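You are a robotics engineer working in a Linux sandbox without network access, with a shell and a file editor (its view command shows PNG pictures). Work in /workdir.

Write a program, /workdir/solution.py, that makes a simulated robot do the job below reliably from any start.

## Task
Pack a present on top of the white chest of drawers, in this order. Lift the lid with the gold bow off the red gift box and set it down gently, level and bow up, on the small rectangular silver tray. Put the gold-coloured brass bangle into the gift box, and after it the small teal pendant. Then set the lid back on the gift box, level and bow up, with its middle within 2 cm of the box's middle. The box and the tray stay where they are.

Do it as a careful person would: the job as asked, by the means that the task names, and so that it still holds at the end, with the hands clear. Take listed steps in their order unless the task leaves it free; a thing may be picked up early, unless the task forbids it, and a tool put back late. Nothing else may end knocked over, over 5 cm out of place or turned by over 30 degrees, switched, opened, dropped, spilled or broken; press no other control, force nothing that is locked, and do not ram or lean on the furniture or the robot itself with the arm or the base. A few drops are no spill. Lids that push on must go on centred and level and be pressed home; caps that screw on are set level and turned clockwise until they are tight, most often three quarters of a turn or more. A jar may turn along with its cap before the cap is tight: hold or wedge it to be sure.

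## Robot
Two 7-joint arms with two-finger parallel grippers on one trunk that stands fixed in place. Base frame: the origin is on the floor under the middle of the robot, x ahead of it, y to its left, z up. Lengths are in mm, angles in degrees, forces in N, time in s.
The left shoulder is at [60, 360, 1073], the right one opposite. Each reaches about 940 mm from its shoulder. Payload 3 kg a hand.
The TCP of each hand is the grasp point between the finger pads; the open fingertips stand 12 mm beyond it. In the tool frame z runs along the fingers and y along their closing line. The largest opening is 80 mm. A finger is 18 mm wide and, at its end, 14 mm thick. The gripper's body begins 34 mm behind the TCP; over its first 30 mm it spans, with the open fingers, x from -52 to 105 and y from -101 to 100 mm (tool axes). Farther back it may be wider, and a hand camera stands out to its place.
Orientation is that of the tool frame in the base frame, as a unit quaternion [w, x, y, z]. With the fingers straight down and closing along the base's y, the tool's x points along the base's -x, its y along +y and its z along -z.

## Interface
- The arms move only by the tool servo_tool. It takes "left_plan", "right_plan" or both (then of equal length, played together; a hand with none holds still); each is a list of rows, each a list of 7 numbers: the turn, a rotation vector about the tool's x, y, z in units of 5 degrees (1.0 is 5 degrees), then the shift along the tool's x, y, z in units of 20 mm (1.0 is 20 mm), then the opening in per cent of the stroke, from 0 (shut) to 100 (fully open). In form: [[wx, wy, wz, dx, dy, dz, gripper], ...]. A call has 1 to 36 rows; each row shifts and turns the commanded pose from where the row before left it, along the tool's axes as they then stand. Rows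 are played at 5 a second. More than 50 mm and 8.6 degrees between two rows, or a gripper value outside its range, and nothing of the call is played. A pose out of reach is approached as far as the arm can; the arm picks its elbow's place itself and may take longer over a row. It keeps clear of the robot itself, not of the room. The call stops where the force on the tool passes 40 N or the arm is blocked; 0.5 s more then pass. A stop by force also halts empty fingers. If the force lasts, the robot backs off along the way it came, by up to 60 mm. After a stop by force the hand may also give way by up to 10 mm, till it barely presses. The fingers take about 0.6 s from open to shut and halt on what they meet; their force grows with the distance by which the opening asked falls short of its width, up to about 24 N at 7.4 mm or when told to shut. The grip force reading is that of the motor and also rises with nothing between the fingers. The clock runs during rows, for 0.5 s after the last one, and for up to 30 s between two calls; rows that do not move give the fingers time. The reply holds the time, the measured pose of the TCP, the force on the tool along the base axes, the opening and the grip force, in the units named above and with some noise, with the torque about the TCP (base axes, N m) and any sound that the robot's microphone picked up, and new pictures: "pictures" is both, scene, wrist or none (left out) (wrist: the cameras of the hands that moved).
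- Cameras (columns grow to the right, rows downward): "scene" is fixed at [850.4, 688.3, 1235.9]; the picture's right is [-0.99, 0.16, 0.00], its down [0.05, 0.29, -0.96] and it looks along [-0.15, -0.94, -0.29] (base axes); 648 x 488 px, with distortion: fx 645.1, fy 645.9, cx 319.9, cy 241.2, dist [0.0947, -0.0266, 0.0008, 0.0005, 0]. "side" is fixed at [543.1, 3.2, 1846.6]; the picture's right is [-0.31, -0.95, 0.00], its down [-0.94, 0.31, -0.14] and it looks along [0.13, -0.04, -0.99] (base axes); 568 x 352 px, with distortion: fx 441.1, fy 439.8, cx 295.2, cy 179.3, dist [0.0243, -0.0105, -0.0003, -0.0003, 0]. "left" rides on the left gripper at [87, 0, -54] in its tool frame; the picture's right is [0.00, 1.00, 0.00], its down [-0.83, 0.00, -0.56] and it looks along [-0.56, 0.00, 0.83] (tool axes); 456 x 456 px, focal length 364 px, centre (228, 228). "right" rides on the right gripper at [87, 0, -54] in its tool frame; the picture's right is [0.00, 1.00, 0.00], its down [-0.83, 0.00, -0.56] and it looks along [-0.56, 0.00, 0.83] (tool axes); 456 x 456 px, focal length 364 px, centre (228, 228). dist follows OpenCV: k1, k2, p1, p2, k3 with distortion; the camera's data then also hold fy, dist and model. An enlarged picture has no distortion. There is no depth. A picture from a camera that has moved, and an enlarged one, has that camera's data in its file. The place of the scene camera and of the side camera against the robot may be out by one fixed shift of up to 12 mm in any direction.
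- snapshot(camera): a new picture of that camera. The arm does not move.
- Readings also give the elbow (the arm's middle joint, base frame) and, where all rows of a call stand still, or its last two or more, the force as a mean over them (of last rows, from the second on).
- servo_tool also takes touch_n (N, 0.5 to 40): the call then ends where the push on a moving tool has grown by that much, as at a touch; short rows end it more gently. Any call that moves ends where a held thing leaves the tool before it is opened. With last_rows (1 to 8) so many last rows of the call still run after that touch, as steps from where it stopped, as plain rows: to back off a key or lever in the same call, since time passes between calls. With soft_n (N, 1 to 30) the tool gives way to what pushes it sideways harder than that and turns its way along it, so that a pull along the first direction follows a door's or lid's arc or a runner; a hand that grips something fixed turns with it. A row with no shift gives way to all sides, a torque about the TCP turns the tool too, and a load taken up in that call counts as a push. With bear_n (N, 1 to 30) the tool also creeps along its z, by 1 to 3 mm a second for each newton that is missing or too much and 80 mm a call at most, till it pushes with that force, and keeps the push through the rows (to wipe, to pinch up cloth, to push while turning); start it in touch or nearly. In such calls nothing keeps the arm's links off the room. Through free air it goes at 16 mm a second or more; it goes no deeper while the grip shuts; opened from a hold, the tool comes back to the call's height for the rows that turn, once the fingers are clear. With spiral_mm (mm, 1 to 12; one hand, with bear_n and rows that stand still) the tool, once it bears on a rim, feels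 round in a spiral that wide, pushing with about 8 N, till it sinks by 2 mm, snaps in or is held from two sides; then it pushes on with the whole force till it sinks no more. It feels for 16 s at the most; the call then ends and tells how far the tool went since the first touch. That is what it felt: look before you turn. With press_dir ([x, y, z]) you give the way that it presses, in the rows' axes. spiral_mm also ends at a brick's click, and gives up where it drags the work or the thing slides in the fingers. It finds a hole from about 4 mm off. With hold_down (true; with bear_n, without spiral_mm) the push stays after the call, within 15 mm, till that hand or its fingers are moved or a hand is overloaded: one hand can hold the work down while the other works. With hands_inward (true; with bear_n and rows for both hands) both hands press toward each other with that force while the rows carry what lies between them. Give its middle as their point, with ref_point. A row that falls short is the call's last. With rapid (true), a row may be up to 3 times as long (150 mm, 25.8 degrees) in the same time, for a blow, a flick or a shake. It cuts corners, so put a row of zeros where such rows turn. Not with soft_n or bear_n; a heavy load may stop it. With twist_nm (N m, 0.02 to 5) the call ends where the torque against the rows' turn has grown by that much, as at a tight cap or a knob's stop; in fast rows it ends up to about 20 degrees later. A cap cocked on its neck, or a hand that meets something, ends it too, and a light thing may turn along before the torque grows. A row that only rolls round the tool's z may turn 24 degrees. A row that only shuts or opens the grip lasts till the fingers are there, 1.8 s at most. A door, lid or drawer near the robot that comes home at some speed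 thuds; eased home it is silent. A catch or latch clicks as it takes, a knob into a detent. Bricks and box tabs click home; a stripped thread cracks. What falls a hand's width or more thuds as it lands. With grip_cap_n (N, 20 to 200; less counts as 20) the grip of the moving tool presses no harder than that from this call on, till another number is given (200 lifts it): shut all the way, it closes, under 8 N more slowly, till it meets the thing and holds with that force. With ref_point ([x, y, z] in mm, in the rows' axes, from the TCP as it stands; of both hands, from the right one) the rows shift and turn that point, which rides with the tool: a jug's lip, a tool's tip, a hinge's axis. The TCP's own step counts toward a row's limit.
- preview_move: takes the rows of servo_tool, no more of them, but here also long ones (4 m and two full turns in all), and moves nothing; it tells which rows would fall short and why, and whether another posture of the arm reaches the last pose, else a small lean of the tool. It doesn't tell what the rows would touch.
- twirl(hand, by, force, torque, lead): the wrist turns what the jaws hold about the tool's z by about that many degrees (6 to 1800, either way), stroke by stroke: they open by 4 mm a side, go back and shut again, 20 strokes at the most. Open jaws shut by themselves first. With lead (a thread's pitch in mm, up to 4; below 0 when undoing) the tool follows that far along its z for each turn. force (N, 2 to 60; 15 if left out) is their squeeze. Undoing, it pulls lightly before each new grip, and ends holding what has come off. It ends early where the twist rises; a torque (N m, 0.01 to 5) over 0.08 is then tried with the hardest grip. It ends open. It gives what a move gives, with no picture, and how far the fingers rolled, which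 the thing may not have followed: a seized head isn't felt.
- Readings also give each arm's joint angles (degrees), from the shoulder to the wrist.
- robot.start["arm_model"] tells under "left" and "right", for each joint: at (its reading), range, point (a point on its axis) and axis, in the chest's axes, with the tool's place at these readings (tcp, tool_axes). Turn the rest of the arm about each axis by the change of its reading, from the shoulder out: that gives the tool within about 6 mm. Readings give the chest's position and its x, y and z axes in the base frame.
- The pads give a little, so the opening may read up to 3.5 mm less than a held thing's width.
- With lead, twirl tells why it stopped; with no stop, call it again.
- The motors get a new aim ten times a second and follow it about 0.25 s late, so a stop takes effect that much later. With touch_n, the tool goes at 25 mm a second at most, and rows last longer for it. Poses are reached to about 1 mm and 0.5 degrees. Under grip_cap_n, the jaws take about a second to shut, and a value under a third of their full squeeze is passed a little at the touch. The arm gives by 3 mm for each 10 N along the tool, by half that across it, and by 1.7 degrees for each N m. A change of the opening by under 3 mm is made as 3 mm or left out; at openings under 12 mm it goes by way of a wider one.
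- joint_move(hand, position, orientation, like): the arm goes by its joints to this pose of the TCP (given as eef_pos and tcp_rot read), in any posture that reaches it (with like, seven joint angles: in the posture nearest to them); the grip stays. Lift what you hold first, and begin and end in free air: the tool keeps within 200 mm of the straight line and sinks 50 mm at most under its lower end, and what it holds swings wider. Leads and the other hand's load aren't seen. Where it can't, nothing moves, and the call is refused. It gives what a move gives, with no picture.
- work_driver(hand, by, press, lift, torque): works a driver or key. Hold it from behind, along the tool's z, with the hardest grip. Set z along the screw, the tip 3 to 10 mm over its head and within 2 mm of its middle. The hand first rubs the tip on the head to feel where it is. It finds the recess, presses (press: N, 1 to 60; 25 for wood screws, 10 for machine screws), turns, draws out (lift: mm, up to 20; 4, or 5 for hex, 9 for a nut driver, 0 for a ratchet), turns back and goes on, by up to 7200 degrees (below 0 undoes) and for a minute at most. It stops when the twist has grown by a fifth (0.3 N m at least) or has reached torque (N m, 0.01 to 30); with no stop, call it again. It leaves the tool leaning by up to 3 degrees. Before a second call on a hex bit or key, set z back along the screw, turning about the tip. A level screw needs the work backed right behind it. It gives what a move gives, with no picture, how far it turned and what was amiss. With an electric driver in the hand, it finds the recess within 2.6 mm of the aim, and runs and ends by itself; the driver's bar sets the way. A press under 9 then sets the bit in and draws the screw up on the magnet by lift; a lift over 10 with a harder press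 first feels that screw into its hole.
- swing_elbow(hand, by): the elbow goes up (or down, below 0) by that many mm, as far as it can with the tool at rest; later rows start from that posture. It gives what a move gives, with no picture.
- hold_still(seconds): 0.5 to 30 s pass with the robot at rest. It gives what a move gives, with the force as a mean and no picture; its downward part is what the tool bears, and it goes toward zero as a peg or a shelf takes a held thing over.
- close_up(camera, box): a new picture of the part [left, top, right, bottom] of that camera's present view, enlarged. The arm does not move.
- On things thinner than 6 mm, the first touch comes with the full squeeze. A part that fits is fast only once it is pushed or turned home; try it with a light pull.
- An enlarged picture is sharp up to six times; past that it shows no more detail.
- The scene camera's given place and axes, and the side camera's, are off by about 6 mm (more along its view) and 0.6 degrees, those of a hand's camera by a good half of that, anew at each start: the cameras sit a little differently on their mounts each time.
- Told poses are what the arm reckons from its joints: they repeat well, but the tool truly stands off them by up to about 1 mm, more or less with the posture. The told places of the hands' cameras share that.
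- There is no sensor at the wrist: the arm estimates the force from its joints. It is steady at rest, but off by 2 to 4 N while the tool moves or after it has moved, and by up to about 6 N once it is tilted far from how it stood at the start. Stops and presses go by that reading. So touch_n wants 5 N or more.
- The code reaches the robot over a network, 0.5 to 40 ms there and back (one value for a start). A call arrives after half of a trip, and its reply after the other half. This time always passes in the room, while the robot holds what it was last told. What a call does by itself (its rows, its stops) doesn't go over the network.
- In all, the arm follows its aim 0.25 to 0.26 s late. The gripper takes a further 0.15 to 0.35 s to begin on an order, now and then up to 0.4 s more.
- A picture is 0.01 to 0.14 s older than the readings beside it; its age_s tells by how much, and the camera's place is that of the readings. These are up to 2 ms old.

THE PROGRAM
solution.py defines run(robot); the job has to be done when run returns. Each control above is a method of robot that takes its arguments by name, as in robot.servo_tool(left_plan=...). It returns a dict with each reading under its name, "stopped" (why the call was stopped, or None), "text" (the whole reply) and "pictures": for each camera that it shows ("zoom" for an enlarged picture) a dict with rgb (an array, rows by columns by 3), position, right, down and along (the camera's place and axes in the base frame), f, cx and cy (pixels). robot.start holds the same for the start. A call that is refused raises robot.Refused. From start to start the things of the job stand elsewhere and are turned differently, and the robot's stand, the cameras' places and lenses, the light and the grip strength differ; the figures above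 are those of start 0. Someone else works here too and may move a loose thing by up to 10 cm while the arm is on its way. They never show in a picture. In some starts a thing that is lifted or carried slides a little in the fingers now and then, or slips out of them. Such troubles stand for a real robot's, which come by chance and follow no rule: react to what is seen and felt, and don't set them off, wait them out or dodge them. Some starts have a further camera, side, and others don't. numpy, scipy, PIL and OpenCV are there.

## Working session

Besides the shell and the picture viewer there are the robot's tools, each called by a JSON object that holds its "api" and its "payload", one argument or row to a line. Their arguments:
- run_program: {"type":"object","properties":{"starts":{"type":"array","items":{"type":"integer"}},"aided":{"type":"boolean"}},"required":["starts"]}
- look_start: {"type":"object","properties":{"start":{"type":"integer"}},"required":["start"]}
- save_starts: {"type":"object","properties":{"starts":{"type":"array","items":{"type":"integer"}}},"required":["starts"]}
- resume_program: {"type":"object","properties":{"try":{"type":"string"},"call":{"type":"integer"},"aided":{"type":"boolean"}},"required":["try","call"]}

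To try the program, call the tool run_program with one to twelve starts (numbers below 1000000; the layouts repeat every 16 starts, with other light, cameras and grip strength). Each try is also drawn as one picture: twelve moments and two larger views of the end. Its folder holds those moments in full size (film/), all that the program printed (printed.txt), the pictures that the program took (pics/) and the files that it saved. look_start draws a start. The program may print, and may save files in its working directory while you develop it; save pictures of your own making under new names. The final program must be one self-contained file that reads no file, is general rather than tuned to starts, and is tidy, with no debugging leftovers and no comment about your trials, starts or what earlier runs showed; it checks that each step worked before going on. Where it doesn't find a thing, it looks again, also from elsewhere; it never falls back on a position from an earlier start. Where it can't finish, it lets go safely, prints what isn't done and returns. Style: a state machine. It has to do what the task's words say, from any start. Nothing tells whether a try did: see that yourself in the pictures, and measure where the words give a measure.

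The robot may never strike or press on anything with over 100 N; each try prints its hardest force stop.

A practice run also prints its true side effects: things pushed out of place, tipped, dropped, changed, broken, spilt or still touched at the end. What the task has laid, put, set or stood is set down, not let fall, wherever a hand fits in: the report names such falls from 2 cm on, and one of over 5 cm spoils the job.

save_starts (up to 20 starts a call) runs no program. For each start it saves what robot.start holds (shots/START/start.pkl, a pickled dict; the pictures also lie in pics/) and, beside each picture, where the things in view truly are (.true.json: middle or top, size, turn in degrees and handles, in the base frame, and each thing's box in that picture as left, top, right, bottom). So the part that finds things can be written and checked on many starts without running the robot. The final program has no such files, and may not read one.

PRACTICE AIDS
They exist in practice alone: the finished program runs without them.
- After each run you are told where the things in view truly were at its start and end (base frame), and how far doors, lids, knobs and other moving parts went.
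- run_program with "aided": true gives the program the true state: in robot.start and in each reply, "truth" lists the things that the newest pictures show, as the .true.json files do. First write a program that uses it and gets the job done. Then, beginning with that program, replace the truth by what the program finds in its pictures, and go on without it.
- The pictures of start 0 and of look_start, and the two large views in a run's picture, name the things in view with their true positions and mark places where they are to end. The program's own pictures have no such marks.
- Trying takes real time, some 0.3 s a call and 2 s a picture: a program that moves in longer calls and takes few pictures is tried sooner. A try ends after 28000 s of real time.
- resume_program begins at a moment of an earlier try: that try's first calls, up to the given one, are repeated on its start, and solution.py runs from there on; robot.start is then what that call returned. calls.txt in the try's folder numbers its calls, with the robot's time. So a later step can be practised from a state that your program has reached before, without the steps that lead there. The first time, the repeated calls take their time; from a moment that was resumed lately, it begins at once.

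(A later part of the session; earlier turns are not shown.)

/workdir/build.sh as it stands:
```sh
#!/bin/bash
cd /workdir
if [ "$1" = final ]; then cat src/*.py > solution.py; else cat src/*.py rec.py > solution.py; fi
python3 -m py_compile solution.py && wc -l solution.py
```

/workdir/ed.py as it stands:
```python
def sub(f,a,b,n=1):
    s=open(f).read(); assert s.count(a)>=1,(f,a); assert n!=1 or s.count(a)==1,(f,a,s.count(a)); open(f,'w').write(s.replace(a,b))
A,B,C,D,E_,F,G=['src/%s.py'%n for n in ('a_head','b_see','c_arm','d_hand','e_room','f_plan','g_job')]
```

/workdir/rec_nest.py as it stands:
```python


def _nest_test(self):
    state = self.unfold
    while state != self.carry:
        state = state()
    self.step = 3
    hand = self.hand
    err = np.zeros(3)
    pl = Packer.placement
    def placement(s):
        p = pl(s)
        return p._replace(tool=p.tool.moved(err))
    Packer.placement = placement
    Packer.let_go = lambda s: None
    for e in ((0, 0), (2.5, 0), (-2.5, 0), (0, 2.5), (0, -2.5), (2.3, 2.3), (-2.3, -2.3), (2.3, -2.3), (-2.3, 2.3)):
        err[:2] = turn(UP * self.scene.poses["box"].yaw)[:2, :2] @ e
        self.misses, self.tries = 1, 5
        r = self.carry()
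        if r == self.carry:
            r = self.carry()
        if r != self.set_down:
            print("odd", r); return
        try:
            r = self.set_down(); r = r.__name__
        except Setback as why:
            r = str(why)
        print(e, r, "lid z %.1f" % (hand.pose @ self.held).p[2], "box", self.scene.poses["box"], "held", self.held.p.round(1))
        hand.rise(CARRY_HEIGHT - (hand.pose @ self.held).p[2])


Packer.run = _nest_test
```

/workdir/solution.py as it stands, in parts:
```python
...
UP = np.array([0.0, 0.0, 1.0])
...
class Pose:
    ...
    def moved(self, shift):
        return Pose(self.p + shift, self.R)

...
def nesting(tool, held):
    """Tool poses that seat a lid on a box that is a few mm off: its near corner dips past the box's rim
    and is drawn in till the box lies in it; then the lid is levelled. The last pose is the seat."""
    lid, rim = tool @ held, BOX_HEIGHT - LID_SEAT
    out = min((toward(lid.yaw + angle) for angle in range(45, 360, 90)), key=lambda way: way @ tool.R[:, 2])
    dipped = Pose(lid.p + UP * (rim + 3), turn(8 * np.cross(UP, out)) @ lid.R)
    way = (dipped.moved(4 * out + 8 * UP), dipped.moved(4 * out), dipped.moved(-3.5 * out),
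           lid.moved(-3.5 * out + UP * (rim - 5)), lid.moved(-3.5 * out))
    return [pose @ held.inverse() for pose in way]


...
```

{"api": "run_program", "payload": {
  "starts": [65,67],
  "aided": true
}}

```text
start 65: the program ran to its end; ended at 199 s after 101 calls; force stops 0; side effects: gift box lid is still touched; picture: runs/018_start65/film.png
truly, at the start (base frame, mm): box lid middle [907.0, -75.0, 892.0], turned 180.0 degrees; silver tray top [644.0, 74.0, 864.0], turned -37.0 degrees; brass bangle middle [984.0, -263.0, 868.0], turned 80.0 degrees; gift box middle [907.0, -75.0, 876.0], turned 180.0 degrees; teal resin pendant middle [620.0, -223.0, 863.0], turned 162.0 degrees; kitchen scale tare button middle [634.0, 225.0, 879.0], slid to -0.0 (shut 0.0, open 2.0); silver display tray middle [644.0, 74.0, 864.0], turned -37.0 degrees; kitchen scale middle [720.0, 280.0, 869.0], turned -90.0 degrees; bottom left small parts cabinet drawer middle [965.0, 95.0, 1160.0], slid to 0.0 (shut 0.0, open 125.0); bottom second small parts cabinet drawer middle [965.0, -2.0, 1160.0], slid to 0.0 (shut 0.0, open 125.0); middle left small parts cabinet drawer middle [965.0, 95.0, 1257.0], slid to 0.0 (shut 0.0, open 125.0); middle second small parts cabinet drawer middle [965.0, -2.0, 1257.0], slid to 0.0 (shut 0.0, open 125.0); bottom third small parts cabinet drawer middle [965.0, -99.0, 1160.0], slid to 0.0 (shut 0.0, open 125.0); order card middle [970.0, 200.0, 860.0], turned 180.0 degrees; middle third small parts cabinet drawer middle [965.0, -99.0, 1257.0], slid to 0.0 (shut 0.0, open 125.0); top chest drawer middle [741.0, -50.0, 730.0], slid to 0.0 (shut 0.0, open 373.0)
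truly, at the end (base frame, mm): box lid middle [924.0, -45.0, 933.0], turned -177.0 degrees; silver tray top [644.0, 74.0, 864.0], turned -37.0 degrees; brass bangle middle [984.0, -263.0, 868.0], turned 80.0 degrees; gift box middle [925.0, -47.0, 876.0], turned -177.0 degrees; teal resin pendant middle [620.0, -223.0, 863.0], turned 162.0 degrees; bottom second small parts cabinet drawer middle [965.0, -2.0, 1160.0], slid to 0.0 (shut 0.0, open 125.0); bottom third small parts cabinet drawer middle [965.0, -99.0, 1160.0], slid to 0.0 (shut 0.0, open 125.0); bottom left small parts cabinet drawer middle [965.0, 95.0, 1160.0], slid to 0.0 (shut 0.0, open 125.0); bottom right small parts cabinet drawer middle [965.0, -196.0, 1160.0], slid to 0.0 (shut 0.0, open 125.0); order card middle [970.0, 200.0, 860.0], turned 180.0 degrees; top chest drawer middle [741.0, -50.0, 730.0], slid to 0.0 (shut 0.0, open 373.0); rubber stamp middle [779.0, -300.0, 899.0], turned -90.0 degrees; middle second small parts cabinet drawer middle [965.0, -2.0, 1257.0], slid to 0.0 (shut 0.0, open 125.0); middle third small parts cabinet drawer middle [965.0, -99.0, 1257.0], slid to 0.0 (shut 0.0, open 125.0); silver display tray middle [644.0, 74.0, 864.0], turned -37.0 degrees; middle left small parts cabinet drawer middle [965.0, 95.0, 1257.0], slid to 0.0 (shut 0.0, open 125.0)
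truly, parts that move: kitchen scale tare button slides from 0 (shut) to 2 (open) mm: -0 at the start, -0 to -0 on the way, -0 at the end; bottom left small parts cabinet drawer slides from 0 (shut) to 125 (open) mm: 0 at the start, 0 to 0 on the way, 0 at the end; bottom second small parts cabinet drawer slides from 0 (shut) to 125 (open) mm: 0 at the start, 0 to 0 on the way, 0 at the end; middle left small parts cabinet drawer slides from 0 (shut) to 125 (open) mm: 0 at the start, 0 to 0 on the way, 0 at the end; middle second small parts cabinet drawer slides from 0 (shut) to 125 (open) mm: 0 at the start, 0 to 0 on the way, 0 at the end; bottom third small parts cabinet drawer slides from 0 (shut) to 125 (open) mm: 0 at the start, 0 to 0 on the way, 0 at the end; middle third small parts cabinet drawer slides from 0 (shut) to 125 (open) mm: 0 at the start, 0 to 0 on the way, 0 at the end; top chest drawer slides from 0 (shut) to 373 (open) mm: 0 at the start, 0 to 0 on the way, 0 at the end
(0, 0) g lid z 866.1 box [908.3, -74.7, 860.0] yaw -0.2 tilt 0.0 held [-28.4   0.2  40.5]
(2.5, 0) g lid z 868.4 box [910.7, -72.1, 860.0] yaw -0.4 tilt 0.0 held [-28.5   0.   40.4]
(-2.5, 0) the lid stopped short of its seat lid z 892.4 box [916.0, -69.1, 860.0] yaw 3.3 tilt 0.0 held [-28.2   0.6  40.2]
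(0, 2.5) g lid z 866.2 box [916.3, -67.1, 860.0] yaw 3.2 tilt 0.0 held [-28.1   0.8  40.2]
(0, -2.5) the lid stopped short of its seat lid z 892.0 box [917.2, -61.2, 860.0] yaw 3.8 tilt 0.0 held [-29.    0.7  39.4]
(2.3, 2.3) g lid z 866.1 box [918.9, -60.3, 860.0] yaw 3.8 tilt 0.0 held [-29.    0.7  39.3]
(-2.3, -2.3) g lid z 866.2 box [922.8, -54.3, 860.0] yaw 3.7 tilt 0.0 held [-29.    0.8  39.4]
(2.3, -2.3) g lid z 866.3 box [923.0, -52.8, 860.0] yaw 3.6 tilt 0.0 held [-28.9   0.8  39.5]
(-2.3, 2.3) the lid stopped short of its seat lid z 892.2 box [926.6, -50.3, 860.0] yaw 3.6 tilt 0.0 held [-28.8   0.9  39.5]

start 67: the program ran to its end; ended at 206 s after 103 calls; force stops 0; side effects: gift box lid is still touched; picture: runs/018_start67/film.png
truly, at the start (base frame, mm): box lid middle [799.0, -73.0, 892.0], turned 180.0 degrees; silver tray top [749.0, 65.0, 864.0], turned -170.0 degrees; brass bangle middle [834.0, -181.0, 868.0], turned -166.0 degrees; gift box middle [799.0, -73.0, 876.0], turned 180.0 degrees; teal resin pendant middle [668.0, -106.0, 863.0], turned -39.0 degrees; kitchen scale tare button middle [634.0, 175.0, 879.0], slid to -0.0 (shut 0.0, open 2.0); kitchen scale middle [720.0, 230.0, 869.0], turned -90.0 degrees; silver display tray middle [749.0, 65.0, 864.0], turned -170.0 degrees; rubber stamp middle [670.0, -298.0, 899.0], turned -90.0 degrees; silver hook clasp middle [927.0, 52.0, 1230.0], turned -100.0 degrees; bottom left small parts cabinet drawer middle [965.0, 45.0, 1160.0], slid to 0.0 (shut 0.0, open 125.0); ink pad middle [720.0, -418.0, 868.0], turned -90.0 degrees; middle left small parts cabinet drawer middle [965.0, 45.0, 1257.0], slid to 0.0 (shut 0.0, open 125.0); bottom second small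 parts cabinet drawer middle [965.0, -52.0, 1160.0], slid to 0.0 (shut 0.0, open 125.0); order card middle [970.0, 150.0, 860.0], turned 180.0 degrees; order card middle [970.0, 290.0, 860.0], turned 180.0 degrees
truly, at the end (base frame, mm): box lid middle [819.0, -64.0, 934.0], turned -177.0 degrees; silver tray top [749.0, 65.0, 864.0], turned -170.0 degrees; brass bangle middle [834.0, -181.0, 868.0], turned -166.0 degrees; gift box middle [819.0, -64.0, 876.0], turned -177.0 degrees; teal resin pendant middle [668.0, -106.0, 863.0], turned -39.0 degrees; silver display tray middle [749.0, 65.0, 864.0], turned -170.0 degrees; top chest drawer middle [741.0, -100.0, 730.0], slid to 0.0 (shut 0.0, open 373.0); bottom second small parts cabinet drawer middle [965.0, -52.0, 1160.0], slid to 0.0 (shut 0.0, open 125.0); bottom third small parts cabinet drawer middle [965.0, -149.0, 1160.0], slid to 0.0 (shut 0.0, open 125.0); bottom left small parts cabinet drawer middle [965.0, 45.0, 1160.0], slid to 0.0 (shut 0.0, open 125.0); order card middle [970.0, 150.0, 860.0], turned 180.0 degrees; rubber stamp middle [670.0, -298.0, 899.0], turned -90.0 degrees; bottom right small parts cabinet drawer middle [965.0, -246.0, 1160.0], slid to 0.0 (shut 0.0, open 125.0); kitchen scale tare button middle [634.0, 175.0, 879.0], slid to -0.0 (shut 0.0, open 2.0); silver hook clasp middle [927.0, 52.0, 1230.0], turned -100.0 degrees; kitchen scale middle [720.0, 230.0, 869.0], turned -90.0 degrees
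truly, parts that move: kitchen scale tare button slides from 0 (shut) to 2 (open) mm: -0 at the start, -0 to -0 on the way, -0 at the end; bottom left small parts cabinet drawer slides from 0 (shut) to 125 (open) mm: 0 at the start, 0 to 0 on the way, 0 at the end; middle left small parts cabinet drawer slides from 0 (shut) to 125 (open) mm: 0 at the start, 0 to 0 on the way, 0 at the end; bottom second small parts cabinet drawer slides from 0 (shut) to 125 (open) mm: 0 at the start, 0 to 0 on the way, 0 at the end; bottom right small parts cabinet drawer slides from 0 (shut) to 125 (open) mm: 0 at the start, 0 to 0 on the way, 0 at the end; middle right small parts cabinet drawer slides from 0 (shut) to 125 (open) mm: 0 at the start, 0 to 0 on the way, 0 at the end; bottom third small parts cabinet drawer slides from 0 (shut) to 125 (open) mm: 0 at the start, 0 to 0 on the way, 0 at the end; middle third small parts cabinet drawer slides from 0 (shut) to 125 (open) mm: 0 at the start, 0 to 0 on the way, 0 at the end
(0, 0) g lid z 865.3 box [799.9, -72.3, 860.0] yaw 2.7 tilt 0.0 held [-10.8  -0.   49.5]
(2.5, 0) g lid z 865.3 box [801.3, -70.6, 860.0] yaw 2.7 tilt 0.0 held [-10.7  -0.   49.5]
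(-2.5, 0) g lid z 865.3 box [805.6, -67.6, 860.0] yaw 2.6 tilt 0.0 held [-10.7  -0.   49.5]
(0, 2.5) g lid z 865.3 box [805.5, -65.2, 860.0] yaw 3.1 tilt 0.0 held [-10.6  -0.1  49.6]
(0, -2.5) g lid z 865.2 box [807.3, -65.0, 860.0] yaw 3.0 tilt 0.0 held [-10.6  -0.   49.5]
(2.3, 2.3) the lid stopped short of its seat lid z 891.0 box [810.0, -64.1, 860.0] yaw 3.0 tilt 0.0 held [-10.6  -0.   49.6]
(-2.3, -2.3) g lid z 865.4 box [814.0, -64.7, 860.0] yaw 3.3 tilt 0.0 held [-10.6   0.1  49.6]
(2.3, -2.3) the lid stopped short of its seat lid z 891.3 box [814.3, -64.7, 860.0] yaw 3.1 tilt 0.0 held [-10.6   0.1  49.6]
(-2.3, 2.3) g lid z 865.4 box [819.0, -63.4, 860.0] yaw 3.1 tilt 0.0 held [-10.7  -0.   49.6]
```

```bash
cd /workdir && for r in 018_start65 018_start67; do grep -A400 "STATE carry" runs/$r/trace.txt | grep "STOP\|PRINT\|still_held\|truth" | sed -E "s/STOP stopped in (row [0-9]+).*/\1/; s/\('(bangle|pendant)'[^)]*\),? ?//g; s/q\[[^]]*\]//" | cut -c1-190 | head -62; done
```

```text
        truth [('lid', [812.0, -83.0, 934.0], 179.0, [907.0, 960.0]), ('box', [907.0, -76.0, 876.0], 180.0, [860.0, 892.0]), ]
    still_held True held [-28.4   0.2  40.4]   nfit 2 [814.3, -82.6, 908.0] yaw -0.5 tilt 0.3 1.00 0.44 | [814.3, -82.6, 908.0] yaw -0.5 tilt 0.3 1.00 0.44
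        truth [('lid', [907.0, -74.0, 934.0], 180.0, [907.0, 961.0]), ('box', [907.0, -76.0, 876.0], 180.0, [860.0, 892.0]), ]
    still_held True held [-28.4   0.2  40.5]   nfit 2 [908.2, -74.3, 907.9] yaw -0.1 tilt 0.2 1.00 0.43 | [908.2, -74.3, 907.9] yaw -0.1 tilt 0.2 1.00 0.43
      #39 r t=72 n=14 [908.5, -71.9, 915.4] op 17.3 F[-2, 1, 2]  row 10
PRINT (0, 0) g lid z 866.1 box [908.3, -74.7, 860.0] yaw -0.2 tilt 0.0 held [-28.4   0.2  40.5]
        truth [('lid', [815.0, -83.0, 934.0], 180.0, [907.0, 960.0]), ('box', [910.0, -73.0, 876.0], 180.0, [860.0, 892.0]), ]
    still_held True held [-28.5   0.1  40.3]   nfit 2 [816.3, -82.2, 907.8] yaw -0.5 tilt 0.1 1.00 0.44 | [816.3, -82.2, 907.8] yaw -0.5 tilt 0.1 1.00 0.44
        truth [('lid', [912.0, -72.0, 934.0], 179.0, [907.0, 960.0]), ('box', [910.0, -73.0, 876.0], 180.0, [860.0, 892.0]), ]
    still_held True held [-28.5   0.   40.4]   nfit 2 [913.3, -71.5, 907.8] yaw -0.5 tilt 0.3 1.00 0.43 | [913.3, -71.5, 907.8] yaw -0.5 tilt 0.3 1.00 0.43
      #47 r t=90 n=14 [913.4, -68.5, 917.7] op 15.5 F[-2, 0, 3]  row 9
PRINT (2.5, 0) g lid z 868.4 box [910.7, -72.1, 860.0] yaw -0.4 tilt 0.0 held [-28.5   0.   40.4]
        truth [('lid', [813.0, -81.0, 935.0], -177.0, [905.0, 965.0]), ('box', [915.0, -70.0, 876.0], -177.0, [860.0, 892.0]), ]
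    still_held True held [-28.1   0.6  40.2]   nfit 2 [813.5, -81.0, 909.0] yaw 2.9 tilt 3.7 1.00 0.54 | [813.6, -81.0, 909.0] yaw 2.9 tilt 3.7 1.00 0.54
        truth [('lid', [912.0, -69.0, 934.0], -177.0, [907.0, 960.0]), ('box', [915.0, -70.0, 876.0], -177.0, [860.0, 892.0]), ]
    still_held True held [-28.2   0.6  40.2]   nfit 2 [913.5, -68.6, 908.3] yaw 3.5 tilt 0.4 0.99 0.47 | [913.5, -68.6, 908.3] yaw 3.5 tilt 0.4 0.99 0.47
      #54 r t=102 n=36 [907.3, -69.4, 940.8] op 15.5 F[-2, 1, 1]  row 22
PRINT (-2.5, 0) the lid stopped short of its seat lid z 892.4 box [916.0, -69.1, 860.0] yaw 3.3 tilt 0.0 held [-28.2   0.6  40.2]
        truth [('lid', [820.0, -76.0, 934.0], -177.0, [907.0, 960.0]), ('box', [915.0, -68.0, 876.0], -177.0, [860.0, 892.0]), ]
    still_held True held [-28.1   0.9  40.1]   nfit 2 [821.2, -75.6, 907.9] yaw 3.3 tilt 0.4 1.00 0.50 | [821.2, -75.6, 907.9] yaw 3.3 tilt 0.4 1.00 0.50
        truth [('lid', [914.0, -65.0, 934.0], -177.0, [908.0, 960.0]), ('box', [915.0, -68.0, 876.0], -177.0, [860.0, 892.0]), ]
    still_held True held [-28.1   0.8  40.2]   nfit 2 [916.2, -64.8, 908.4] yaw 3.3 tilt 0.3 0.99 0.48 | [916.2, -64.8, 908.4] yaw 3.3 tilt 0.3 1.00 0.48
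      #62 r t=119 n=14 [914.0, -62.4, 914.9] op 15.5 F[-2, 0, 2]  row 9
PRINT (0, 2.5) g lid z 866.2 box [916.3, -67.1, 860.0] yaw 3.2 tilt 0.0 held [-28.1   0.8  40.2]
        truth [('lid', [820.0, -78.0, 935.0], -176.0, [907.0, 962.0]), ('box', [916.0, -62.0, 876.0], -176.0, [860.0, 892.0]), ]
    still_held True held [-29.    0.7  39.3]   nfit 2 [821.1, -77.3, 908.9] yaw 3.8 tilt 1.5 1.00 0.46 | [821.1, -77.3, 908.8] yaw 3.8 tilt 1.5 1.00 0.46
        truth [('lid', [916.0, -65.0, 934.0], -176.0, [907.0, 960.0]), ('box', [916.0, -62.0, 876.0], -176.0, [860.0, 892.0]), ]
    still_held True held [-29.    0.7  39.4]   nfit 2 [917.9, -64.7, 908.0] yaw 3.7 tilt 0.3 1.00 0.46 | [917.9, -64.7, 908.0] yaw 3.7 tilt 0.3 1.00 0.46
      #69 r t=131 n=36 [910.2, -65.3, 940.0] op 15.5 F[-1, 1, -1]  row 20
PRINT (0, -2.5) the lid stopped short of its seat lid z 892.0 box [917.2, -61.2, 860.0] yaw 3.8 tilt 0.0 held [-29.    0.7  39.4]
        truth [('lid', [823.0, -68.0, 934.0], -176.0, [908.0, 960.0]), ('box', [917.0, -61.0, 876.0], -176.0, [860.0, 892.0]), ]
    still_held True held [-29.    0.7  39.3]   nfit 2 [824.6, -67.5, 908.5] yaw 3.7 tilt 0.2 1.00 0.45 | [824.6, -67.5, 908.5] yaw 3.7 tilt 0.2 1.00 0.45
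        truth [('lid', [920.0, -58.0, 933.0], -176.0, [907.0, 959.0]), ('box', [917.0, -61.0, 876.0], -176.0, [860.0, 892.0]), ]
    still_held True held [-29.    0.7  39.3]   nfit 2 [921.6, -57.3, 907.6] yaw 3.6 tilt 0.1 1.00 0.46 | [921.6, -57.3, 907.6] yaw 3.6 tilt 0.1 1.00 0.46
      #77 r t=148 n=14 [917.4, -55.4, 914.6] op 15.5 F[-2, 1, 3]  row 8
PRINT (2.3, 2.3) g lid z 866.1 box [918.9, -60.3, 860.0] yaw 3.8 tilt 0.0 held [-29.    0.7  39.3]
        truth [('lid', [821.0, -73.0, 935.0], -176.0, [908.0, 961.0]), ('box', [922.0, -55.0, 876.0], -176.0, [860.0, 892.0]), ]
    still_held True held [-28.9   0.8  39.4]   nfit 2 [822.6, -72.2, 908.9] yaw 4.1 tilt 0.3 1.00 0.47 | [822.6, -72.2, 908.9] yaw 4.1 tilt 0.3 1.00 0.47
        truth [('lid', [919.0, -57.0, 933.0], -177.0, [907.0, 960.0]), ('box', [922.0, -55.0, 876.0], -176.0, [860.0, 892.0]), ]
    still_held True held [-29.    0.8  39.4]   nfit 2 [921.0, -56.3, 908.0] yaw 3.3 tilt 0.2 1.00 0.46 | [921.0, -56.3, 908.0] yaw 3.3 tilt 0.2 1.00 0.46
      #85 r t=165 n=14 [917.1, -53.8, 914.7] op 15.5 F[-2, 1, 3]  row 9
PRINT (-2.3, -2.3) g lid z 866.2 box [922.8, -54.3, 860.0] yaw 3.7 tilt 0.0 held [-29.    0.8  39.4]
        truth [('lid', [830.0, -66.0, 933.0], -176.0, [907.0, 960.0]), ('box', [921.0, -54.0, 876.0], -176.0, [860.0, 892.0]), ]
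    still_held True held [-28.9   0.8  39.4]   nfit 2 [831.4, -65.1, 907.6] yaw 3.8 tilt 0.5 1.00 0.48 | [831.4, -65.1, 907.6] yaw 3.8 tilt 0.5 1.00 0.48
        truth [('lid', [924.0, -55.0, 934.0], -177.0, [907.0, 960.0]), ('box', [921.0, -54.0, 876.0], -176.0, [860.0, 892.0]), ]
    still_held True held [-28.9   0.8  39.5]   nfit 2 [925.5, -55.2, 908.0] yaw 3.2 tilt 0.2 1.00 0.47 | [925.5, -55.2, 908.0] yaw 3.2 tilt 0.2 1.00 0.47
      #93 r t=184 n=14 [921.3, -51.3, 914.9] op 15.5 F[-3, 0, 3]  row 8
PRINT (2.3, -2.3) g lid z 866.3 box [923.0, -52.8, 860.0] yaw 3.6 tilt 0.0 held [-28.9   0.8  39.5]
        truth [('lid', [825.0, -60.0, 934.0], -177.0, [908.0, 961.0]), ('box', [926.0, -51.0, 876.0], -176.0, [860.0, 892.0]), ]
    still_held True held [-28.8   0.9  39.4]   nfit 2 [826.3, -59.2, 908.7] yaw 3.6 tilt 0.2 1.00 0.50 | [826.2, -59.2, 908.7] yaw 3.6 tilt 0.2 1.00 0.50
        truth [('lid', [922.0, -49.0, 934.0], -177.0, [907.0, 960.0]), ('box', [926.0, -51.0, 876.0], -176.0, [860.0, 892.0]), ]
    still_held True held [-28.8   0.9  39.5]   nfit 2 [924.4, -48.1, 908.1] yaw 3.5 tilt 0.3 1.00 0.47 | [924.4, -48.1, 908.1] yaw 3.5 tilt 0.3 1.00 0.47
      #100 r t=198 n=36 [920.2, -45.5, 940.7] op 15.5 F[-2, 1, 1]  row 25
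PRINT (-2.3, 2.3) the lid stopped short of its seat lid z 892.2 box [926.6, -50.3, 860.0] yaw 3.6 tilt 0.0 held [-28.8   0.9  39.5]
        truth [('lid', [704.0, -73.0, 935.0], -180.0, [908.0, 962.0]), ('box', [800.0, -73.0, 876.0], -177.0, [860.0, 892.0]), ]
    still_held True held [-10.7  -0.   49.3]   nfit 2 [705.0, -73.3, 908.5] yaw 0.1 tilt 0.7 1.00 0.75 | [705.0, -73.3, 908.5] yaw 0.1 tilt 0.7 1.00 0.75
        truth [('lid', [798.0, -73.0, 934.0], -177.0, [908.0, 961.0]), ('box', [800.0, -73.0, 876.0], -177.0, [860.0, 892.0]), ]
    still_held True held [-10.8  -0.   49.5]   nfit 2 [799.3, -72.5, 907.7] yaw 2.7 tilt 0.4 0.91 0.47 | [799.3, -72.5, 907.7] yaw 2.7 tilt 0.4 0.91 0.47
      #39 r t=73 n=14 [799.4, -70.3, 915.8] op 15.2 F[1, 0, 3]  row 10
PRINT (0, 0) g lid z 865.3 box [799.9, -72.3, 860.0] yaw 2.7 tilt 0.0 held [-10.8  -0.   49.5]
        truth [('lid', [707.0, -78.0, 935.0], -177.0, [909.0, 962.0]), ('box', [801.0, -71.0, 876.0], -177.0, [860.0, 892.0]), ]
    still_held True held [-10.7  -0.   49.4]   nfit 2 [707.4, -77.5, 908.6] yaw 3.1 tilt 0.4 1.00 0.75 | [707.4, -77.5, 908.6] yaw 3.1 tilt 0.4 1.00 0.75
        truth [('lid', [803.0, -71.0, 934.0], -177.0, [908.0, 960.0]), ('box', [801.0, -71.0, 876.0], -177.0, [860.0, 892.0]), ]
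    still_held True held [-10.7  -0.   49.5]   nfit 2 [804.1, -70.7, 908.0] yaw 2.7 tilt 0.1 0.96 0.49 | [804.1, -70.7, 908.0] yaw 2.7 tilt 0.1 0.96 0.49
      #47 r t=91 n=14 [803.6, -67.6, 915.8] op 15.2 F[1, 1, 2]  row 12
PRINT (2.5, 0) g lid z 865.3 box [801.3, -70.6, 860.0] yaw 2.7 tilt 0.0 held [-10.7  -0.   49.5]
        truth [('lid', [704.0, -76.0, 934.0], -177.0, [908.0, 960.0]), ('box', [805.0, -68.0, 876.0], -177.0, [860.0, 892.0]), ]
    still_held True held [-10.7  -0.   49.4]   nfit 2 [704.5, -75.6, 907.6] yaw 2.5 tilt 0.2 1.00 0.75 | [704.5, -75.6, 907.6] yaw 2.5 tilt 0.2 1.00 0.75
        truth [('lid', [802.0, -67.0, 935.0], -177.0, [908.0, 961.0]), ('box', [805.0, -68.0, 876.0], -177.0, [860.0, 892.0]), ]
    still_held True held [-10.7  -0.   49.5]   nfit 2 [802.7, -66.8, 907.9] yaw 2.5 tilt 0.1 0.91 0.47 | [802.7, -66.8, 907.9] yaw 2.6 tilt 0.1 0.91 0.47
      #55 r t=108 n=14 [802.7, -65.6, 915.9] op 15.2 F[-1, 1, 4]  row 10
PRINT (-2.5, 0) g lid z 865.3 box [805.6, -67.6, 860.0] yaw 2.6 tilt 0.0 held [-10.7  -0.   49.5]
        truth [('lid', [710.0, -70.0, 935.0], -178.0, [909.0, 961.0]), ('box', [805.0, -66.0, 876.0], -177.0, [860.0, 892.0]), ]
    still_held True held [-10.6  -0.1  49.5]   nfit 2 [711.0, -69.6, 908.2] yaw 2.6 tilt 0.4 1.00 0.75 | [711.0, -69.6, 908.2] yaw 2.6 tilt 0.4 1.00 0.75
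        truth [('lid', [805.0, -63.0, 935.0], -177.0, [909.0, 961.0]), ('box', [805.0, -66.0, 876.0], -177.0, [860.0, 892.0]), ]
    still_held True held [-10.6  -0.1  49.6]   nfit 2 [805.6, -62.3, 908.1] yaw 3.0 tilt 0.1 0.89 0.48 | [805.6, -62.3, 908.1] yaw 3.0 tilt 0.1 0.89 0.48
      #63 r t=126 n=14 [805.8, -65.0, 915.9] op 15.2 F[2, 0, 2]  row 8
PRINT (0, 2.5) g lid z 865.3 box [805.5, -65.2, 860.0] yaw 3.1 tilt 0.0 held [-10.6  -0.1  49.6]
        truth [('lid', [709.0, -73.0, 934.0], -177.0, [908.0, 961.0]), ('box', [807.0, -65.0, 876.0], -177.0, [860.0, 892.0]), ]
    still_held True held [-10.5  -0.1  49.5]   nfit 2 [710.2, -72.9, 907.7] yaw 3.0 tilt 0.2 1.00 0.75 | [710.2, -72.9, 907.7] yaw 3.0 tilt 0.2 1.00 0.75
        truth [('lid', [806.0, -68.0, 934.0], -177.0, [908.0, 961.0]), ('box', [807.0, -65.0, 876.0], -177.0, [860.0, 892.0]), ]
    still_held True held [-10.6  -0.   49.5]   nfit 2 [807.3, -67.6, 907.7] yaw 3.1 tilt 0.4 0.95 0.48 | [807.3, -67.6, 907.7] yaw 3.1 tilt 0.4 0.95 0.48
      #71 r t=144 n=14 [807.6, -64.9, 915.8] op 15.2 F[1, 1, 4]  row 11
PRINT (0, -2.5) g lid z 865.2 box [807.3, -65.0, 860.0] yaw 3.0 tilt 0.0 held [-10.6  -0.   49.5]
        truth [('lid', [714.0, -68.0, 934.0], -177.0, [907.0, 960.0]), ('box', [809.0, -65.0, 876.0], -177.0, [860.0, 892.0]), ]
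    still_held True held [-10.5  -0.1  49.5]   nfit 2 [714.9, -67.9, 907.0] yaw 3.0 tilt 0.7 1.00 0.75 | [714.9, -67.9, 907.0] yaw 3.0 tilt 0.7 1.00 0.75
        truth [('lid', [811.0, -62.0, 934.0], -177.0, [908.0, 961.0]), ('box', [809.0, -65.0, 876.0], -177.0, [860.0, 892.0]), ]
    still_held True held [-10.6  -0.   49.6]   nfit 2 [812.1, -61.5, 907.8] yaw 2.9 tilt 0.3 0.90 0.50 | [812.1, -61.5, 907.8] yaw 2.9 tilt 0.3 0.90 0.50
      #79 r t=157 n=36 [812.1, -64.0, 941.7] op 15.2 F[1, 0, 2]  row 24
PRINT (2.3, 2.3) the lid stopped short of its seat lid z 891.0 box [810.0, -64.1, 860.0] yaw 3.0 tilt 0.0 held [-10.6  -0.   49.6]
        truth [('lid', [712.0, -72.0, 935.0], -177.0, [908.0, 961.0]), ('box', [814.0, -65.0, 876.0], -177.0, [860.0, 892.0]), ]
    still_held True held [-10.6   0.1  49.6]   nfit 2 [713.2, -71.4, 908.2] yaw 3.3 tilt 0.3 1.00 0.76 | [713.1, -71.4, 908.2] yaw 3.3 tilt 0.3 1.00 0.76
        truth [('lid', [810.0, -68.0, 935.0], -177.0, [908.0, 961.0]), ('box', [814.0, -65.0, 876.0], -177.0, [860.0, 892.0]), ]
    still_held True held [-10.6   0.1  49.6]   nfit 2 [811.0, -67.9, 907.8] yaw 3.2 tilt 0.3 0.96 0.48 | [811.0, -67.9, 907.8] yaw 3.2 tilt 0.3 0.96 0.48
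      #87 r t=174 n=14 [812.0, -65.1, 916.0] op 15.2 F[2, 0, 4]  row 12
PRINT (-2.3, -2.3) g lid z 865.4 box [814.0, -64.7, 860.0] yaw 3.3 tilt 0.0 held [-10.6   0.1  49.6]
        truth [('lid', [720.0, -73.0, 934.0], -177.0, [908.0, 961.0]), ('box', [814.0, -65.0, 876.0], -177.0, [860.0, 892.0]), ]
    still_held True held [-10.6   0.   49.6]   nfit 2 [721.7, -72.5, 908.0] yaw 3.1 tilt 0.4 0.99 0.76 | [721.7, -72.5, 908.0] yaw 3.1 tilt 0.4 0.99 0.76
        truth [('lid', [815.0, -67.0, 934.0], -176.0, [908.0, 960.0]), ('box', [814.0, -65.0, 876.0], -177.0, [860.0, 892.0]), ]
    still_held True held [-10.6   0.1  49.6]   nfit 2 [815.7, -66.8, 907.4] yaw 3.6 tilt 0.2 0.97 0.49 | [815.7, -66.8, 907.4] yaw 3.6 tilt 0.2 0.96 0.49
      #94 r t=187 n=36 [816.4, -65.2, 942.0] op 15.2 F[1, 0, 1]  row 25
PRINT (2.3, -2.3) the lid stopped short of its seat lid z 891.3 box [814.3, -64.7, 860.0] yaw 3.1 tilt 0.0 held [-10.6   0.1  49.6]
        truth [('lid', [716.0, -68.0, 934.0], -177.0, [908.0, 961.0]), ('box', [818.0, -64.0, 876.0], -177.0, [860.0, 892.0]), ]
    still_held True held [-10.6  -0.1  49.6]   nfit 2 [717.0, -68.1, 907.8] yaw 3.4 tilt 0.1 1.00 0.75 | [717.0, -68.1, 907.8] yaw 3.4 tilt 0.1 1.00 0.75
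        truth [('lid', [816.0, -62.0, 935.0], -177.0, [908.0, 961.0]), ('box', [818.0, -64.0, 876.0], -177.0, [860.0, 892.0]), ]
    still_held True held [-10.7  -0.   49.6]   nfit 2 [816.6, -61.3, 908.1] yaw 3.4 tilt 0.1 0.87 0.48 | [816.6, -61.3, 908.1] yaw 3.4 tilt 0.1 0.87 0.48
      #102 r t=204 n=14 [816.5, -63.3, 916.1] op 15.2 F[0, 0, 3]  row 10
PRINT (-2.3, 2.3) g lid z 865.4 box [819.0, -63.4, 860.0] yaw 3.1 tilt 0.0 held [-10.7  -0.   49.6]
```

```bash
cd /workdir && python3 - <<'EOF'
from ed import *
sub(F,'''    way = (dipped.moved(4 * out + 8 * UP), dipped.moved(4 * out), dipped.moved(-3.5 * out),
           lid.moved(-3.5 * out + UP * (rim - 5)), lid.moved(-3.5 * out))
''','''    way = (dipped.moved(4.5 * out + 8 * UP), dipped.moved(4.5 * out), dipped.moved(-4 * out),
           lid.moved(-5.5 * out + UP * (rim - 5)), lid.moved(-5.5 * out))
''')
EOF
cat src/*.py rec.py rec_nest.py > solution.py
```

```text
(no output)
```

{"api": "run_program", "payload": {
  "starts": [72,67],
  "aided": true
}}

```text
start 72: the program crashed; ended at 151 s after 74 calls; force stops 0; side effects: gift box lid is still touched; picture: runs/019_start72/film.png
truly, at the start (base frame, mm): box lid middle [906.0, -75.0, 892.0], turned 180.0 degrees; silver tray top [773.0, 36.0, 864.0], turned 113.0 degrees; brass bangle middle [699.0, -156.0, 868.0], turned -146.0 degrees; gift box middle [906.0, -75.0, 876.0], turned 180.0 degrees; teal resin pendant middle [595.0, -45.0, 863.0], turned 125.0 degrees; kitchen scale tare button middle [634.0, 225.0, 879.0], slid to -0.0 (shut 0.0, open 2.0); kitchen scale middle [720.0, 280.0, 869.0], turned -90.0 degrees; rubber stamp middle [777.0, -300.0, 899.0], turned -90.0 degrees; silver display tray middle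 [773.0, 36.0, 864.0], turned 113.0 degrees; copper jump ring middle [921.0, -89.0, 1230.0], turned -180.0 degrees; silver hook clasp middle [927.0, 103.0, 1230.0], turned -100.0 degrees; bottom right small parts cabinet drawer middle [965.0, -196.0, 1160.0], slid to 0.0 (shut 0.0, open 125.0); middle right small parts cabinet drawer middle [965.0, -196.0, 1257.0], slid to 0.0 (shut 0.0, open 125.0); bottom left small parts cabinet drawer middle [965.0, 96.0, 1160.0], slid to 0.0 (shut 0.0, open 125.0); bottom third small parts cabinet drawer middle [965.0, -98.0, 1160.0], slid to 0.0 (shut 0.0, open 125.0); ink pad middle [827.0, -420.0, 868.0], turned -90.0 degrees
truly, at the end (base frame, mm): box lid middle [830.0, -67.0, 934.0], turned -176.0 degrees; silver tray top [773.0, 36.0, 864.0], turned 113.0 degrees; brass bangle middle [699.0, -156.0, 868.0], turned -146.0 degrees; gift box middle [924.0, -60.0, 876.0], turned 179.0 degrees; teal resin pendant middle [595.0, -45.0, 863.0], turned 125.0 degrees; silver display tray middle [773.0, 36.0, 864.0], turned 113.0 degrees; top chest drawer middle [741.0, -50.0, 730.0], slid to 0.0 (shut 0.0, open 373.0); rubber stamp middle [777.0, -300.0, 899.0], turned -90.0 degrees; bottom third small parts cabinet drawer middle [965.0, -98.0, 1160.0], slid to 0.0 (shut 0.0, open 125.0); bottom second small parts cabinet drawer middle [965.0, -1.0, 1160.0], slid to 0.0 (shut 0.0, open 125.0); bottom right small parts cabinet drawer middle [965.0, -196.0, 1160.0], slid to 0.0 (shut 0.0, open 125.0); copper jump ring middle [921.0, -89.0, 1230.0], turned -180.0 degrees; bottom left small parts cabinet drawer middle [965.0, 96.0, 1160.0], slid to 0.0 (shut 0.0, open 125.0); order card middle [970.0, 200.0, 860.0], turned -180.0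 degrees; middle third small parts cabinet drawer middle [965.0, -98.0, 1257.0], slid to 0.0 (shut 0.0, open 125.0); middle second small parts cabinet drawer middle [965.0, -1.0, 1257.0], slid to 0.0 (shut 0.0, open 125.0)
truly, parts that move: kitchen scale tare button slides from 0 (shut) to 2 (open) mm: -0 at the start, -0 to -0 on the way, -0 at the end; bottom right small parts cabinet drawer slides from 0 (shut) to 125 (open) mm: 0 at the start, 0 to 0 on the way, 0 at the end; middle right small parts cabinet drawer slides from 0 (shut) to 125 (open) mm: 0 at the start, 0 to 0 on the way, 0 at the end; bottom left small parts cabinet drawer slides from 0 (shut) to 125 (open) mm: 0 at the start, 0 to 0 on the way, 0 at the end; bottom third small parts cabinet drawer slides from 0 (shut) to 125 (open) mm: 0 at the start, 0 to 0 on the way, 0 at the end; middle third small parts cabinet drawer slides from 0 (shut) to 125 (open) mm: 0 at the start, 0 to 0 on the way, 0 at the end; middle left small parts cabinet drawer slides from 0 (shut) to 125 (open) mm: 0 at the start, 0 to 0 on the way, 0 at the end; top left small parts cabinet drawer slides from 0 (shut) to 125 (open) mm: 0 at the start, 0 to 0 on the way, 0 at the end
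(0, 0) g lid z 865.9 box [907.3, -75.2, 860.0] yaw -0.1 tilt 0.0 held [-28.3   0.5  40. ]
(2.5, 0) g lid z 865.5 box [910.6, -71.6, 860.0] yaw -0.6 tilt 0.0 held [-28.3   0.6  40. ]
(-2.5, 0) g lid z 865.9 box [917.1, -68.3, 860.0] yaw -0.5 tilt 0.0 held [-28.3   0.4  40. ]
(0, 2.5) g lid z 865.6 box [917.7, -65.7, 860.0] yaw -0.8 tilt 0.0 held [-28.2   0.3  40.1]
(0, -2.5) g lid z 865.8 box [921.2, -60.7, 860.0] yaw -0.6 tilt 0.0 held [-28.1   0.3  40.1]
Traceback (most recent call last):
  File "solution.py", line 1680, in run
    p.run()
    ~~~~~^^
  File "solution.py", line 1710, in _nest_test
    r = self.set_down(); r = r.__name__
  File "solution.py", line 1626, in g
    r = f(self, *a, **k)
  File "solution.py", line 1364, in set_down
    place = self.placement()
  File "solution.py", line 1698, in placement
    return p._replace(tool=p.tool.moved(err))
           ^^^^^^^^^^
AttributeError: 'NoneType' object has no attribute '_replace'

start 67: the program ran to its end; ended at 208 s after 101 calls; force stops 0; side effects: gift box lid is still touched; picture: runs/019_start67/film.png
truly, at the start (base frame, mm): box lid middle [799.0, -73.0, 892.0], turned 180.0 degrees; silver tray top [749.0, 65.0, 864.0], turned -170.0 degrees; brass bangle middle [834.0, -181.0, 868.0], turned -166.0 degrees; gift box middle [799.0, -73.0, 876.0], turned 180.0 degrees; teal resin pendant middle [668.0, -106.0, 863.0], turned -39.0 degrees; kitchen scale tare button middle [634.0, 175.0, 879.0], slid to -0.0 (shut 0.0, open 2.0); kitchen scale middle [720.0, 230.0, 869.0], turned -90.0 degrees; silver display tray middle [749.0, 65.0, 864.0], turned -170.0 degrees; rubber stamp middle [670.0, -298.0, 899.0], turned -90.0 degrees; silver hook clasp middle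 [927.0, 52.0, 1230.0], turned -100.0 degrees; bottom left small parts cabinet drawer middle [965.0, 45.0, 1160.0], slid to 0.0 (shut 0.0, open 125.0); ink pad middle [720.0, -418.0, 868.0], turned -90.0 degrees; middle left small parts cabinet drawer middle [965.0, 45.0, 1257.0], slid to 0.0 (shut 0.0, open 125.0); bottom second small parts cabinet drawer middle [965.0, -52.0, 1160.0], slid to 0.0 (shut 0.0, open 125.0); order card middle [970.0, 150.0, 860.0], turned 180.0 degrees; order card middle [970.0, 290.0, 860.0], turned 180.0 degrees
truly, at the end (base frame, mm): box lid middle [828.0, -39.0, 935.0], turned -178.0 degrees; silver tray top [749.0, 65.0, 864.0], turned -170.0 degrees; brass bangle middle [834.0, -181.0, 868.0], turned -166.0 degrees; gift box middle [829.0, -40.0, 876.0], turned -178.0 degrees; teal resin pendant middle [668.0, -106.0, 863.0], turned -39.0 degrees; silver display tray middle [749.0, 65.0, 864.0], turned -170.0 degrees; bottom second small parts cabinet drawer middle [965.0, -52.0, 1160.0], slid to 0.0 (shut 0.0, open 125.0); top chest drawer middle [741.0, -100.0, 730.0], slid to 0.0 (shut 0.0, open 373.0); order card middle [970.0, 150.0, 860.0], turned 180.0 degrees; bottom left small parts cabinet drawer middle [965.0, 45.0, 1160.0], slid to 0.0 (shut 0.0, open 125.0); bottom third small parts cabinet drawer middle [965.0, -149.0, 1160.0], slid to 0.0 (shut 0.0, open 125.0); kitchen scale tare button middle [634.0, 175.0, 879.0], slid to -0.0 (shut 0.0, open 2.0); kitchen scale middle [720.0, 230.0, 869.0], turned -90.0 degrees; silver hook clasp middle [927.0, 52.0, 1230.0], turned -100.0 degrees; rubber stamp middle [670.0, -298.0, 899.0], turned -90.0 degrees; bottom right small parts cabinet drawer middle [965.0, -246.0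, 1160.0], slid to 0.0 (shut 0.0, open 125.0)
truly, parts that move: kitchen scale tare button slides from 0 (shut) to 2 (open) mm: -0 at the start, -0 to -0 on the way, -0 at the end; bottom left small parts cabinet drawer slides from 0 (shut) to 125 (open) mm: 0 at the start, 0 to 0 on the way, 0 at the end; middle left small parts cabinet drawer slides from 0 (shut) to 125 (open) mm: 0 at the start, 0 to 0 on the way, 0 at the end; bottom second small parts cabinet drawer slides from 0 (shut) to 125 (open) mm: 0 at the start, 0 to 0 on the way, 0 at the end; bottom right small parts cabinet drawer slides from 0 (shut) to 125 (open) mm: 0 at the start, 0 to 0 on the way, 0 at the end; middle right small parts cabinet drawer slides from 0 (shut) to 125 (open) mm: 0 at the start, 0 to 0 on the way, 0 at the end; bottom third small parts cabinet drawer slides from 0 (shut) to 125 (open) mm: 0 at the start, 0 to 0 on the way, 0 at the end; middle third small parts cabinet drawer slides from 0 (shut) to 125 (open) mm: 0 at the start, 0 to 0 on the way, 0 at the end
(0, 0) g lid z 865.2 box [800.6, -72.7, 860.0] yaw 1.1 tilt 0.0 held [-11.9   0.1  49.9]
(2.5, 0) g lid z 865.3 box [803.8, -68.8, 860.0] yaw 1.2 tilt 0.0 held [-11.8   0.1  49.9]
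(-2.5, 0) the lid stopped short of its seat lid z 890.6 box [809.5, -64.2, 860.0] yaw 1.4 tilt 0.0 held [-11.8   0.1  49.9]
(0, 2.5) g lid z 865.1 box [810.3, -61.3, 860.0] yaw 1.5 tilt 0.0 held [-11.7   0.1  50. ]
(0, -2.5) g lid z 865.1 box [814.0, -55.6, 860.0] yaw 1.5 tilt 0.0 held [-11.7   0.   50.1]
(2.3, 2.3) g lid z 865.2 box [817.4, -54.1, 860.0] yaw 1.8 tilt 0.0 held [-11.6  -0.   50.1]
(-2.3, -2.3) g lid z 865.3 box [822.3, -48.2, 860.0] yaw 2.1 tilt 0.0 held [-11.6  -0.   50.1]
(2.3, -2.3) g lid z 865.2 box [823.4, -47.0, 860.0] yaw 2.2 tilt 0.0 held [-11.5  -0.   50.2]
(-2.3, 2.3) the lid stopped short of its seat lid z 889.9 box [828.1, -45.0, 860.0] yaw 2.3 tilt 0.0 held [-11.5  -0.1  50.2]
```

```bash
cd /workdir && ./build.sh
```

```text
1685 solution.py
```

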